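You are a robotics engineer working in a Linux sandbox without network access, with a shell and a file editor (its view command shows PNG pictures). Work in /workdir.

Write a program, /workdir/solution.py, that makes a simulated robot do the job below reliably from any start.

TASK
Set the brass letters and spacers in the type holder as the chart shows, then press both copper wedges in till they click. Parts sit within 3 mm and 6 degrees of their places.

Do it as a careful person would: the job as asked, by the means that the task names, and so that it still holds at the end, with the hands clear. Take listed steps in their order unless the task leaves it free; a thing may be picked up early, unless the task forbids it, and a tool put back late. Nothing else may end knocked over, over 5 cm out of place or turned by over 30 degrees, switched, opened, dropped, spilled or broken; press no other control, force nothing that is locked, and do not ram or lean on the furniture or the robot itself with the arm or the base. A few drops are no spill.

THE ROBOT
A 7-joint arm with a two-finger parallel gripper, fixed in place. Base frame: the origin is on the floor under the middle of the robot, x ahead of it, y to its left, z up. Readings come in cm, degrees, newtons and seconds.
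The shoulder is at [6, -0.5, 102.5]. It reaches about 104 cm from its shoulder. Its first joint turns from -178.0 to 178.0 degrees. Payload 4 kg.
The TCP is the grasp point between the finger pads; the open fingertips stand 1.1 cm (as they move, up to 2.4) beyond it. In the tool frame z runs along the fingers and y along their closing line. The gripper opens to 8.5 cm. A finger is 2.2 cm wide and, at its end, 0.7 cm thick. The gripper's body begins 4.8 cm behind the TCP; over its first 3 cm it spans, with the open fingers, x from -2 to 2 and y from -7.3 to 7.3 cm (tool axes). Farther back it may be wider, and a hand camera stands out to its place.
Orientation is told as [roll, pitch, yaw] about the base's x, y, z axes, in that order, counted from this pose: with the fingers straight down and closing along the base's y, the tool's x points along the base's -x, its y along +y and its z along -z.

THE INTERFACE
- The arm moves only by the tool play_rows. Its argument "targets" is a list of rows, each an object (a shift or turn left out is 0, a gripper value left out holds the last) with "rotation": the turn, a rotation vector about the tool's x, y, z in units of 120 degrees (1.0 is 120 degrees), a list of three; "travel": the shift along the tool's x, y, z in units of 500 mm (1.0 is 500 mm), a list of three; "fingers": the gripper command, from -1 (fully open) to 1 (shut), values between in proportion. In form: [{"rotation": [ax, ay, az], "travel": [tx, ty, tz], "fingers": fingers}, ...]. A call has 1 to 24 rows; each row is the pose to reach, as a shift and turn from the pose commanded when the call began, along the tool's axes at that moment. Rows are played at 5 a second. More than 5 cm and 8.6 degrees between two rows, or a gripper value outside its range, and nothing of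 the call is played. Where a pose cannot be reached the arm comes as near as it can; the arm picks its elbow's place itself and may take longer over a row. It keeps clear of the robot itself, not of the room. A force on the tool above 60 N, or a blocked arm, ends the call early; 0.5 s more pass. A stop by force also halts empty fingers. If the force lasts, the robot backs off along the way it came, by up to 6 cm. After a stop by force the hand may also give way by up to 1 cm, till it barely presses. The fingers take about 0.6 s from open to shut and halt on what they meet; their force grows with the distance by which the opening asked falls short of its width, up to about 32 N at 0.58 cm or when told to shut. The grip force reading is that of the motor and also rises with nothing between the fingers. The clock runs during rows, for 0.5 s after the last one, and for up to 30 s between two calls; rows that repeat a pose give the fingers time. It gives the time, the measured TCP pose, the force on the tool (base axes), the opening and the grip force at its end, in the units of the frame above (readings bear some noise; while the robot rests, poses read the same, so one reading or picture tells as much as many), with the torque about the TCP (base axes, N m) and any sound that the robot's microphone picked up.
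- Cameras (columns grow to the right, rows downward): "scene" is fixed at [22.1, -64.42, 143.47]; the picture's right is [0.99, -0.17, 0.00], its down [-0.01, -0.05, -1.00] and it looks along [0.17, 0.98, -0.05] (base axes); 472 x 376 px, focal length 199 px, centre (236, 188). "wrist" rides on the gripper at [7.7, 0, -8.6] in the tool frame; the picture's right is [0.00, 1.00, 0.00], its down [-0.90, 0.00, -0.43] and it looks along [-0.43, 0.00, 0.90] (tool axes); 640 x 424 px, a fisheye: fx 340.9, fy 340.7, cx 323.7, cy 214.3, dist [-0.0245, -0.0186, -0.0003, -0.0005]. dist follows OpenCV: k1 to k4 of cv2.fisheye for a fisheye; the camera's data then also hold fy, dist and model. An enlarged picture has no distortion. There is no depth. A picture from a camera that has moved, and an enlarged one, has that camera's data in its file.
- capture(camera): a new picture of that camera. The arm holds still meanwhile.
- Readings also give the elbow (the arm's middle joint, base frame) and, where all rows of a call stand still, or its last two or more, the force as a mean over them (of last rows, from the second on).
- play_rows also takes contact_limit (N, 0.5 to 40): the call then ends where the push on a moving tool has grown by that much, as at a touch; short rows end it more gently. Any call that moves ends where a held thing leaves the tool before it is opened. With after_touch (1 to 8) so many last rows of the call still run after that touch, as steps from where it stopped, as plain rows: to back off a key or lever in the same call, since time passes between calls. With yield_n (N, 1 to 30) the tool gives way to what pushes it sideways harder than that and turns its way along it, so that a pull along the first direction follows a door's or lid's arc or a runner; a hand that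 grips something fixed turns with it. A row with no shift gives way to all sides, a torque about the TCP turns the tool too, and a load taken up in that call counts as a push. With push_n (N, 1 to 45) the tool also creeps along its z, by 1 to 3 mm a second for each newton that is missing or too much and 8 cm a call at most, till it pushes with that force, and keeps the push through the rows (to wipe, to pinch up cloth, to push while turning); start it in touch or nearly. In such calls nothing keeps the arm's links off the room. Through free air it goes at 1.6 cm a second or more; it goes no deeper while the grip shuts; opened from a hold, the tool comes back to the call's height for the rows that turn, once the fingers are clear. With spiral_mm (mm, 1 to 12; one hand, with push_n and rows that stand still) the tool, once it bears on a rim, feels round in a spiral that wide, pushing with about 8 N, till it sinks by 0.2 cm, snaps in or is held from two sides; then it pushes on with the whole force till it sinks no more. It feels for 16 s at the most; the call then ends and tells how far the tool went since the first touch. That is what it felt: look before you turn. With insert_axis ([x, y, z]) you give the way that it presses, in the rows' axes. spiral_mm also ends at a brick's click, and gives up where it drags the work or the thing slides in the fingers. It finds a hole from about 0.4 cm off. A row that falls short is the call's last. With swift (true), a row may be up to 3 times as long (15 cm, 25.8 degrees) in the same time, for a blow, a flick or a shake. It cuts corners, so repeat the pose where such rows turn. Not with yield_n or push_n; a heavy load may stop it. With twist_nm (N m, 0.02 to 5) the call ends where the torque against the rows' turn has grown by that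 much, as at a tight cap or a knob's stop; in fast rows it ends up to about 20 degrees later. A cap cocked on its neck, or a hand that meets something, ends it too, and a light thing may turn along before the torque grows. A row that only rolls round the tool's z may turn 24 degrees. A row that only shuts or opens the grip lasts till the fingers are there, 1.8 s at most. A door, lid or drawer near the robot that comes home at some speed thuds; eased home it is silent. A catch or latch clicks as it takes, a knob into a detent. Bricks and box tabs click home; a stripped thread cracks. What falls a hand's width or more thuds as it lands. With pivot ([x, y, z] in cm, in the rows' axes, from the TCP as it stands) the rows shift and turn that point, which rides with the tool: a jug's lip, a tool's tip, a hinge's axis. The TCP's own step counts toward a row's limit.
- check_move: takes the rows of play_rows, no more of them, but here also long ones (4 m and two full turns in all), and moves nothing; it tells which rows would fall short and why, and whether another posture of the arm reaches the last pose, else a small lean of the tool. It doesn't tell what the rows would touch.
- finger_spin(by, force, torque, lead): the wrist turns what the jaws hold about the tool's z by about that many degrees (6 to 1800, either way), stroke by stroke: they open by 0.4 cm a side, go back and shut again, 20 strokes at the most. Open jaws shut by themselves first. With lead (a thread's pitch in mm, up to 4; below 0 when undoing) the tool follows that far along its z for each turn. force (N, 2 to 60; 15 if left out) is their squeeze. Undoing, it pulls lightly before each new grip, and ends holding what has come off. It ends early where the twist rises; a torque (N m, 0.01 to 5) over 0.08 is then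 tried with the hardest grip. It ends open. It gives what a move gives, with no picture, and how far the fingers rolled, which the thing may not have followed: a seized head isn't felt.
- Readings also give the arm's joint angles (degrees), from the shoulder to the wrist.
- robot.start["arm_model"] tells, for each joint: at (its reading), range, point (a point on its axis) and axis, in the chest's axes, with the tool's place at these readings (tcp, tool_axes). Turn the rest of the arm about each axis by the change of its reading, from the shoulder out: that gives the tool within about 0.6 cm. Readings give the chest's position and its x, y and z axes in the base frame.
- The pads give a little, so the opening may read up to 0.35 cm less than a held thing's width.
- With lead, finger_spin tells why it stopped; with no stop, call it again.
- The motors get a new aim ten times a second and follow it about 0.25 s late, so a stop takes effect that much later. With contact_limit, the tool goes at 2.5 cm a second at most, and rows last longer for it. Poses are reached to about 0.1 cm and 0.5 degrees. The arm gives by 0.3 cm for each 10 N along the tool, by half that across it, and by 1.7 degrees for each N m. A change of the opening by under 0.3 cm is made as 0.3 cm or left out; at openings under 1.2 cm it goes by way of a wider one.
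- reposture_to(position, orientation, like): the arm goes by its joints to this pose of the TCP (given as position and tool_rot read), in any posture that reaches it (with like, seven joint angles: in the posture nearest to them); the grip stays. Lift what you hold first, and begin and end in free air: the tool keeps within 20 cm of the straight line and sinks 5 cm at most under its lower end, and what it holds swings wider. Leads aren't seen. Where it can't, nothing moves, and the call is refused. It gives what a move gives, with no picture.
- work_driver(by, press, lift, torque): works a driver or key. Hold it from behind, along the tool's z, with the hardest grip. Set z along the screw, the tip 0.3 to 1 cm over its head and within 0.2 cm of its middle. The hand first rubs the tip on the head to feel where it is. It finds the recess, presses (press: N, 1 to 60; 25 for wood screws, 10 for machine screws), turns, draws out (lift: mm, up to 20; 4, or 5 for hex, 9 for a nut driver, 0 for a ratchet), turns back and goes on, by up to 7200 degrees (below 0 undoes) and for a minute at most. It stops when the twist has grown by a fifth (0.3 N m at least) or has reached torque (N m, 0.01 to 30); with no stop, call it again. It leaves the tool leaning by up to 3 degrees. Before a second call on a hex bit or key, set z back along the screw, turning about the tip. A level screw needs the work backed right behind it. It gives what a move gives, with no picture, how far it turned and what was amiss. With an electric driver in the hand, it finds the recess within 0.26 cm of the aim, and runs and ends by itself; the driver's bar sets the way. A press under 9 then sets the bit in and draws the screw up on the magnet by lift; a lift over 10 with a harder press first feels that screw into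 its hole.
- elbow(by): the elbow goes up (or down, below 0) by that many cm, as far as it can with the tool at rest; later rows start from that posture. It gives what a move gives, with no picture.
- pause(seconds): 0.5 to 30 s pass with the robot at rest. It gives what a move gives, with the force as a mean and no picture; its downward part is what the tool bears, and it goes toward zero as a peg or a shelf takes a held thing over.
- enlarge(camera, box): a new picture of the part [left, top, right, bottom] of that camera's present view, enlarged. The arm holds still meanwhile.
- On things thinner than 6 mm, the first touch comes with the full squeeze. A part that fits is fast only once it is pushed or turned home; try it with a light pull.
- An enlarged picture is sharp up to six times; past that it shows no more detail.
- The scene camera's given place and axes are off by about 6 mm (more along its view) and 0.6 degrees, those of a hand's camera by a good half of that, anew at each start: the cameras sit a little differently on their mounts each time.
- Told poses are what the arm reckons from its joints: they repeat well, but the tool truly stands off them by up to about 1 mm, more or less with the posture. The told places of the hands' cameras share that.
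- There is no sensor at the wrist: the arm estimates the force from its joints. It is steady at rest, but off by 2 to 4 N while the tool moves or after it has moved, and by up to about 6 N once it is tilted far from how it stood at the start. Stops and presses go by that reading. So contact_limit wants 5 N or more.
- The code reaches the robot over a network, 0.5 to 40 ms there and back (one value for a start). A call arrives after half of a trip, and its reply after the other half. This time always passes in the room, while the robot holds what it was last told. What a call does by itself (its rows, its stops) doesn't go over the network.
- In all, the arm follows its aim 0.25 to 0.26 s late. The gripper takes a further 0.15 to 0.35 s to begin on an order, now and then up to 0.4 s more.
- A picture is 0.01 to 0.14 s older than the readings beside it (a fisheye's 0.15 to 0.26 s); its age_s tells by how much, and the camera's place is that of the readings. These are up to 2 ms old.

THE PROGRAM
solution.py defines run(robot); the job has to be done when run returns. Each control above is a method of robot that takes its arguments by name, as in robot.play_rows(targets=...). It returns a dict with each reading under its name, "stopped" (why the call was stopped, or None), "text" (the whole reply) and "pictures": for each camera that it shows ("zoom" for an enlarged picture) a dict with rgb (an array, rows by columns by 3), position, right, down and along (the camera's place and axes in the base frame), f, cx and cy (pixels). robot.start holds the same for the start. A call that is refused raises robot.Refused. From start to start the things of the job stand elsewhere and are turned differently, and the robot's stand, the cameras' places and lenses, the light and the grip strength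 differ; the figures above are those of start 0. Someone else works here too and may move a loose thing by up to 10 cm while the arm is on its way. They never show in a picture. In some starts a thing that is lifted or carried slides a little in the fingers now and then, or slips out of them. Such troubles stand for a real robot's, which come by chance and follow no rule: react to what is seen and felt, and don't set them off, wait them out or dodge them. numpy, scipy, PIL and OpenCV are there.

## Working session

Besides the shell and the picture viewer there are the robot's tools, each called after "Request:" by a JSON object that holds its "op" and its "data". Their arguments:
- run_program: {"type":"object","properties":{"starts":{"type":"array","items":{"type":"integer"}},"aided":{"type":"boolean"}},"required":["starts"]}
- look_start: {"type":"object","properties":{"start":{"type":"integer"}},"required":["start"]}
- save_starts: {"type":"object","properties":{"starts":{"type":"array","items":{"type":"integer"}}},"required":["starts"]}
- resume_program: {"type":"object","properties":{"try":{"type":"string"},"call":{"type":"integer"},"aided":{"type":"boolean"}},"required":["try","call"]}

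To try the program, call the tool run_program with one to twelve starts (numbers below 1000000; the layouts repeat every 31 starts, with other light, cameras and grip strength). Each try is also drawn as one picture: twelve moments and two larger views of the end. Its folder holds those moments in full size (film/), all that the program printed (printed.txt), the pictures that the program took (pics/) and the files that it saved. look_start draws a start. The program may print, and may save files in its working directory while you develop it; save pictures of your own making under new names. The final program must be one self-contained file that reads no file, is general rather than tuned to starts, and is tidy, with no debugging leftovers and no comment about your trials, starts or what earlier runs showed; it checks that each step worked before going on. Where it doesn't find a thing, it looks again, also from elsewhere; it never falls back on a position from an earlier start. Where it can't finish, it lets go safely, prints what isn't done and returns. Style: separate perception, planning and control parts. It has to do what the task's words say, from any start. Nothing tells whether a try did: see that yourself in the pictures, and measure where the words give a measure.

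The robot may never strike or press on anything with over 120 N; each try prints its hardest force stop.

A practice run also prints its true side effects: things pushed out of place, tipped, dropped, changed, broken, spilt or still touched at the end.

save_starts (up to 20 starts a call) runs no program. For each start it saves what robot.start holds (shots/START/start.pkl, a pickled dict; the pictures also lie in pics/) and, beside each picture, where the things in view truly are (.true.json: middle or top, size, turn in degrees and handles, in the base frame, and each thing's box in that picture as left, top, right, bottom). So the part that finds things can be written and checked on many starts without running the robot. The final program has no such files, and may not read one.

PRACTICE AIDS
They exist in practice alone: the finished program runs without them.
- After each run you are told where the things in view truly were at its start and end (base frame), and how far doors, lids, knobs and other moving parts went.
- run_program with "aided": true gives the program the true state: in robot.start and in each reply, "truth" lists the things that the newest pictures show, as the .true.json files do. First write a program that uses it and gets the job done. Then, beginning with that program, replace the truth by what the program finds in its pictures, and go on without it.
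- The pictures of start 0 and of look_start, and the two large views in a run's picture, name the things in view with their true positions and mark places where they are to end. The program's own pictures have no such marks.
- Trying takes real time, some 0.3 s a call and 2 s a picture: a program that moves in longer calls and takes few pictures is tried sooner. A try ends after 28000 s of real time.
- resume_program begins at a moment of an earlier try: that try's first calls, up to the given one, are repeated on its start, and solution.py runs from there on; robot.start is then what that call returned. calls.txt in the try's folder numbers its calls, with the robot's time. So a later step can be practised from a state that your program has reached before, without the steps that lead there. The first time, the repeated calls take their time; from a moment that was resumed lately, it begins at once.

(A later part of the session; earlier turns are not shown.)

View /workdir/tmp/mf0.png

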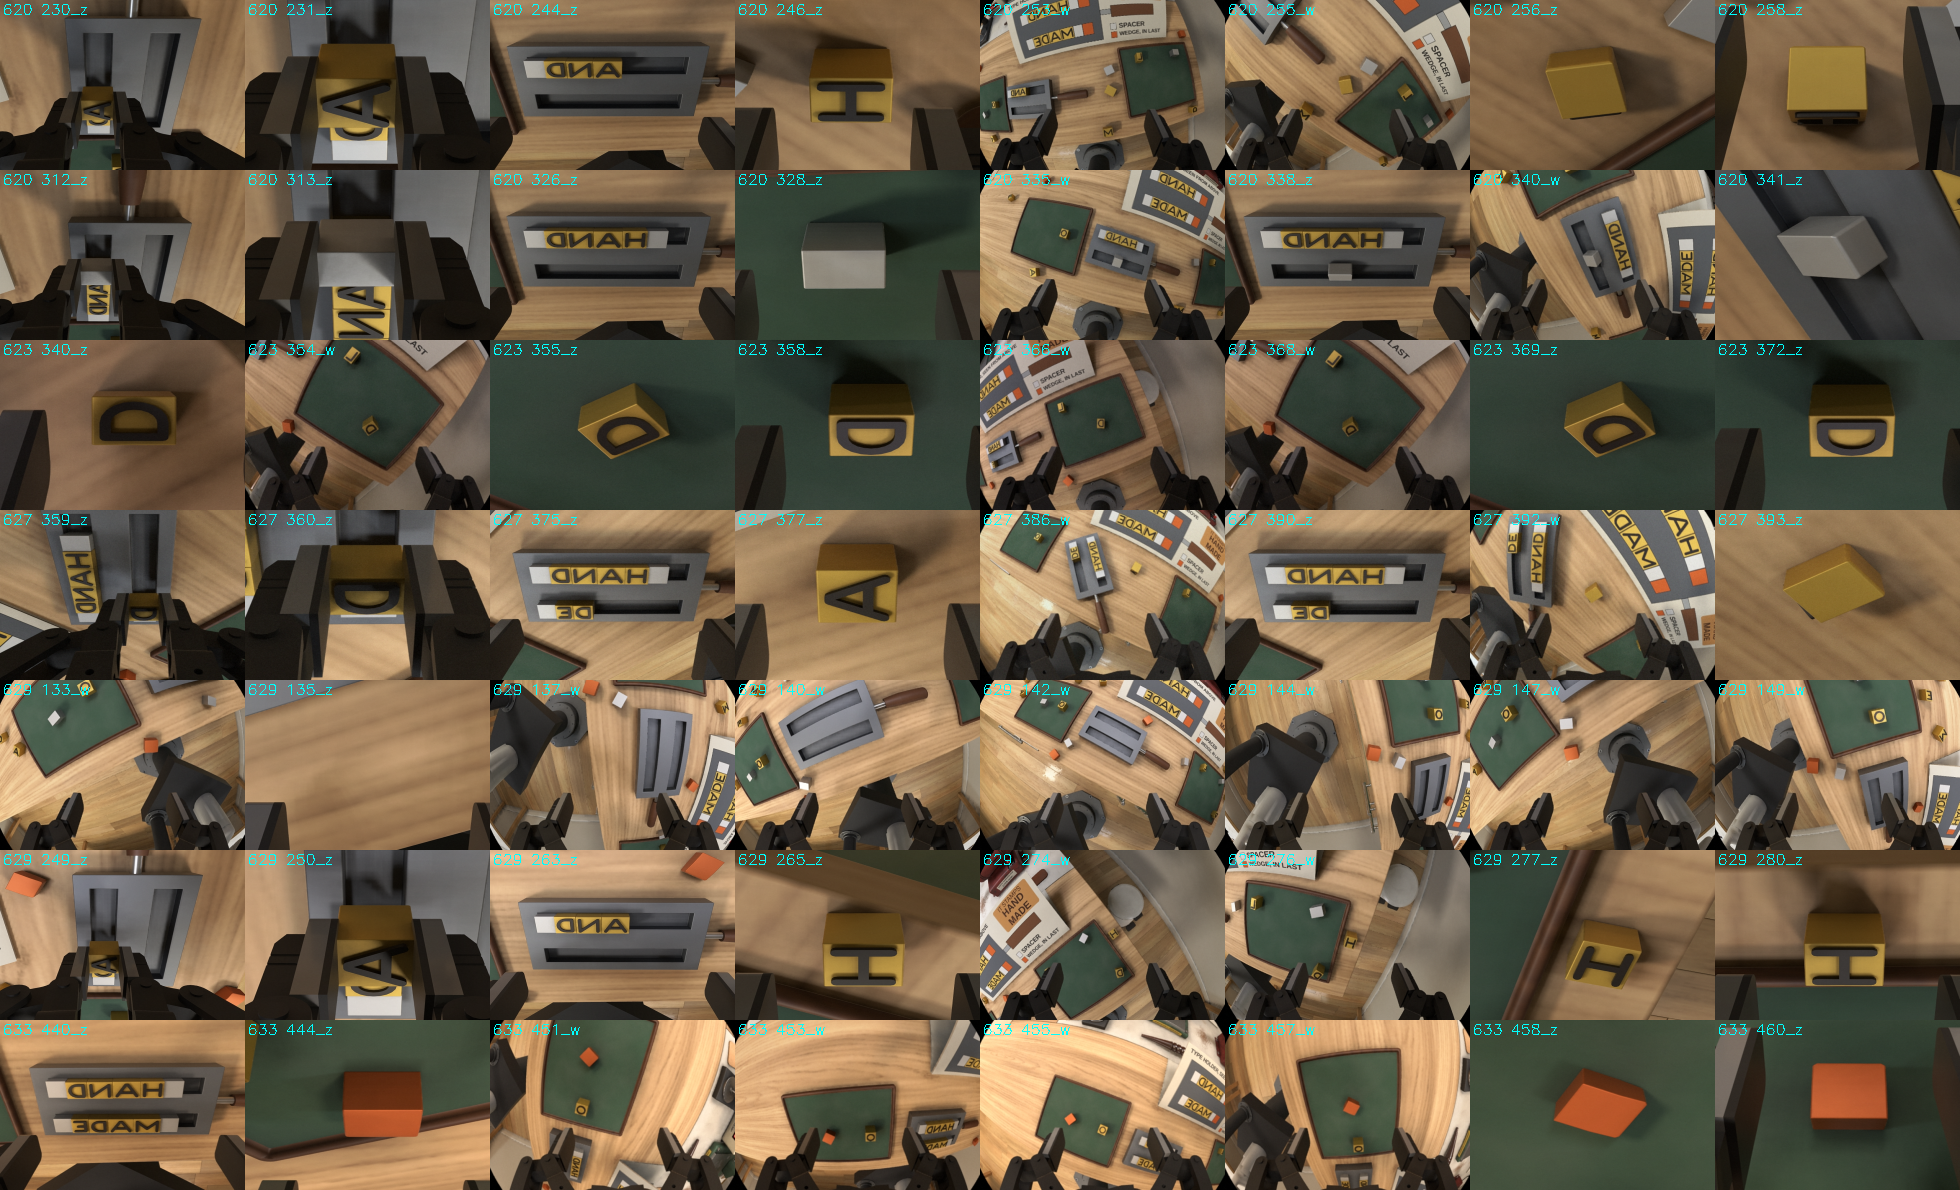

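View /workdir/tmp/mf1.png

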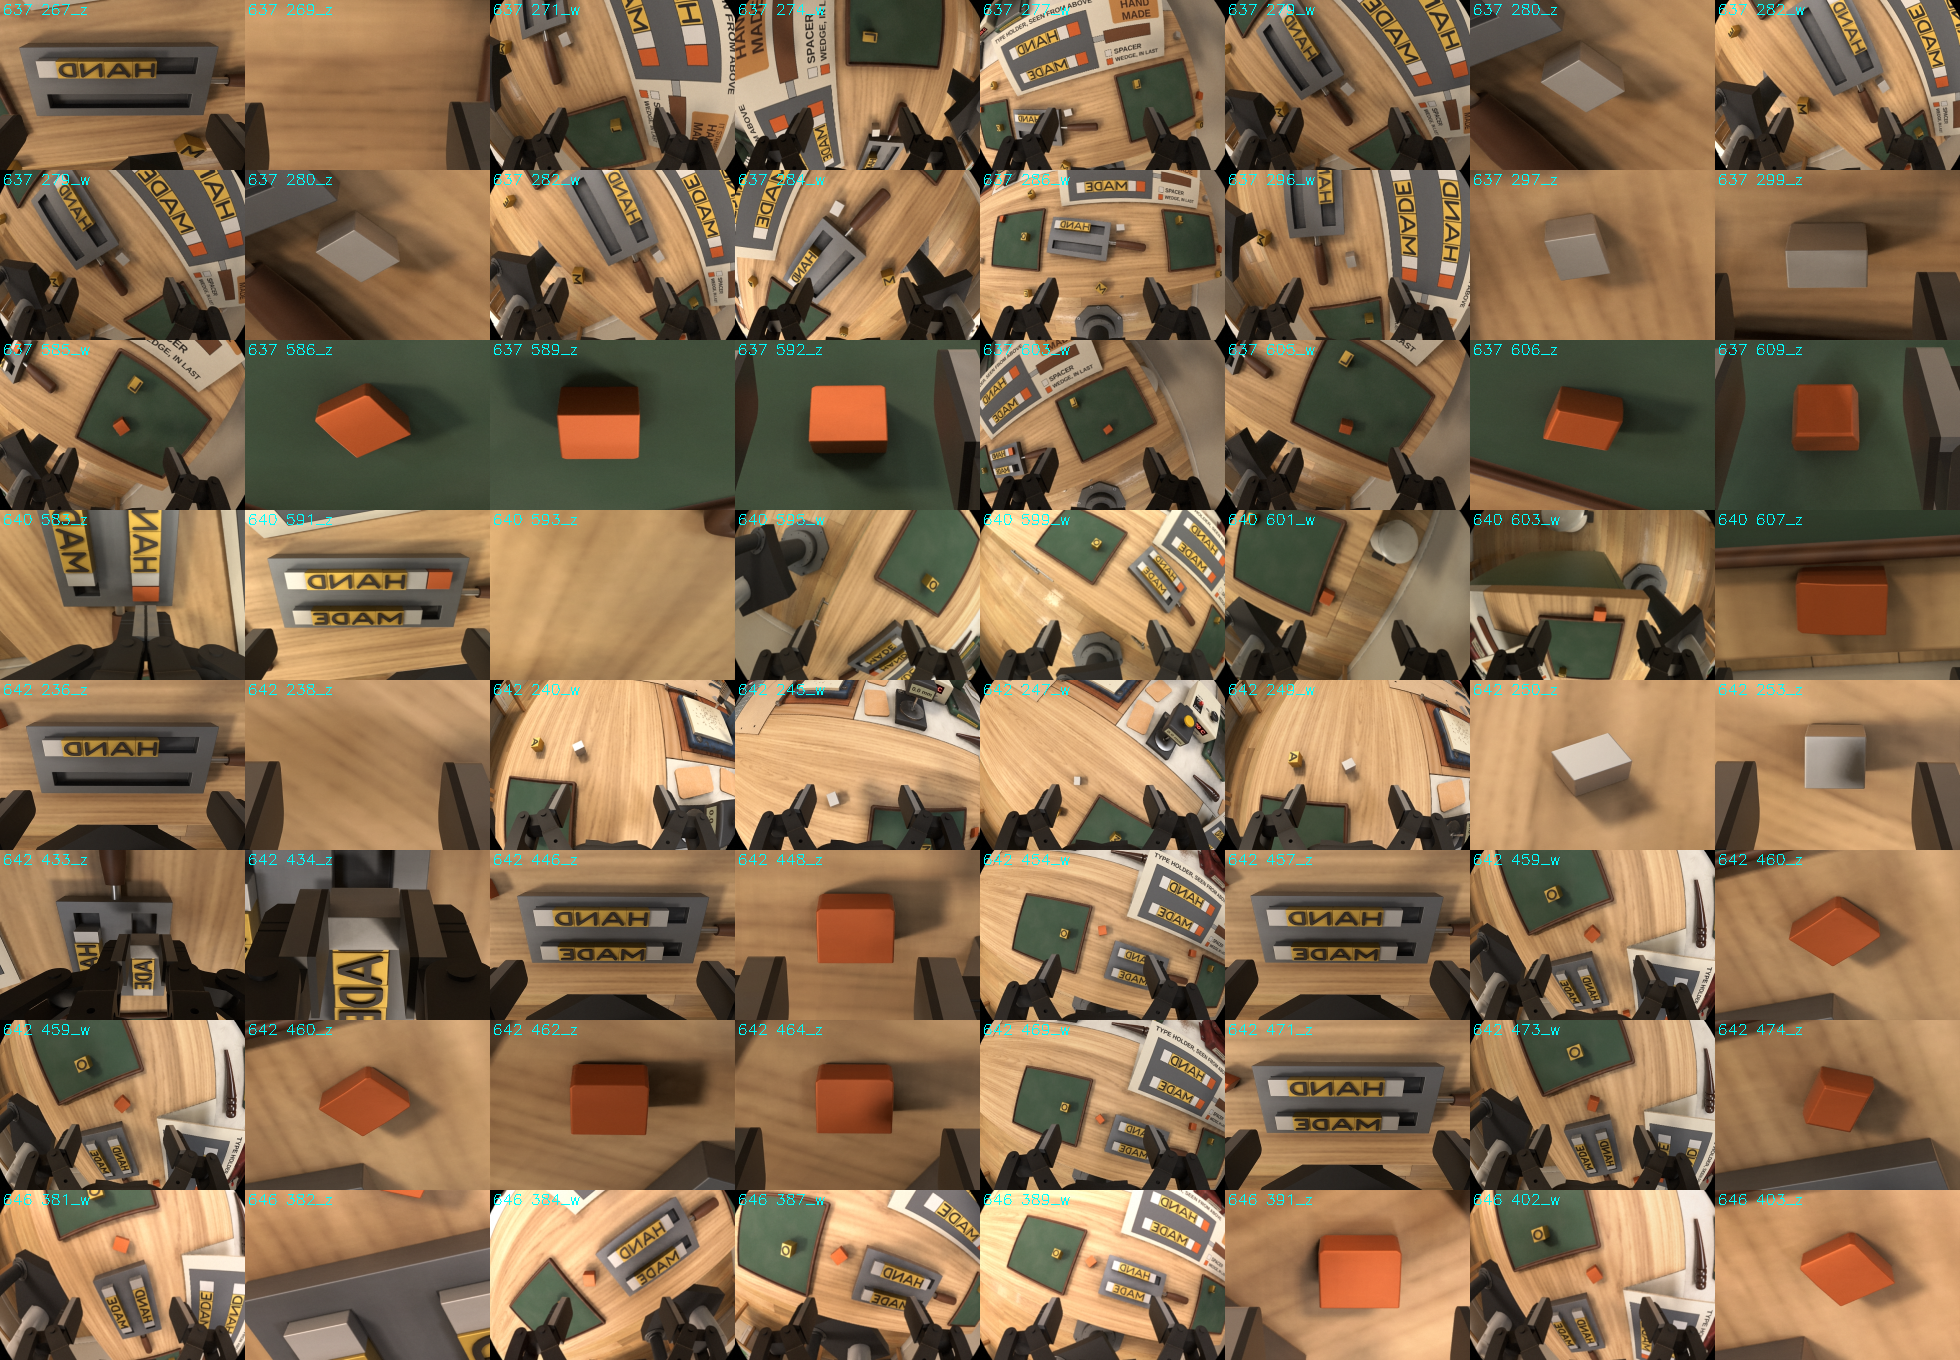

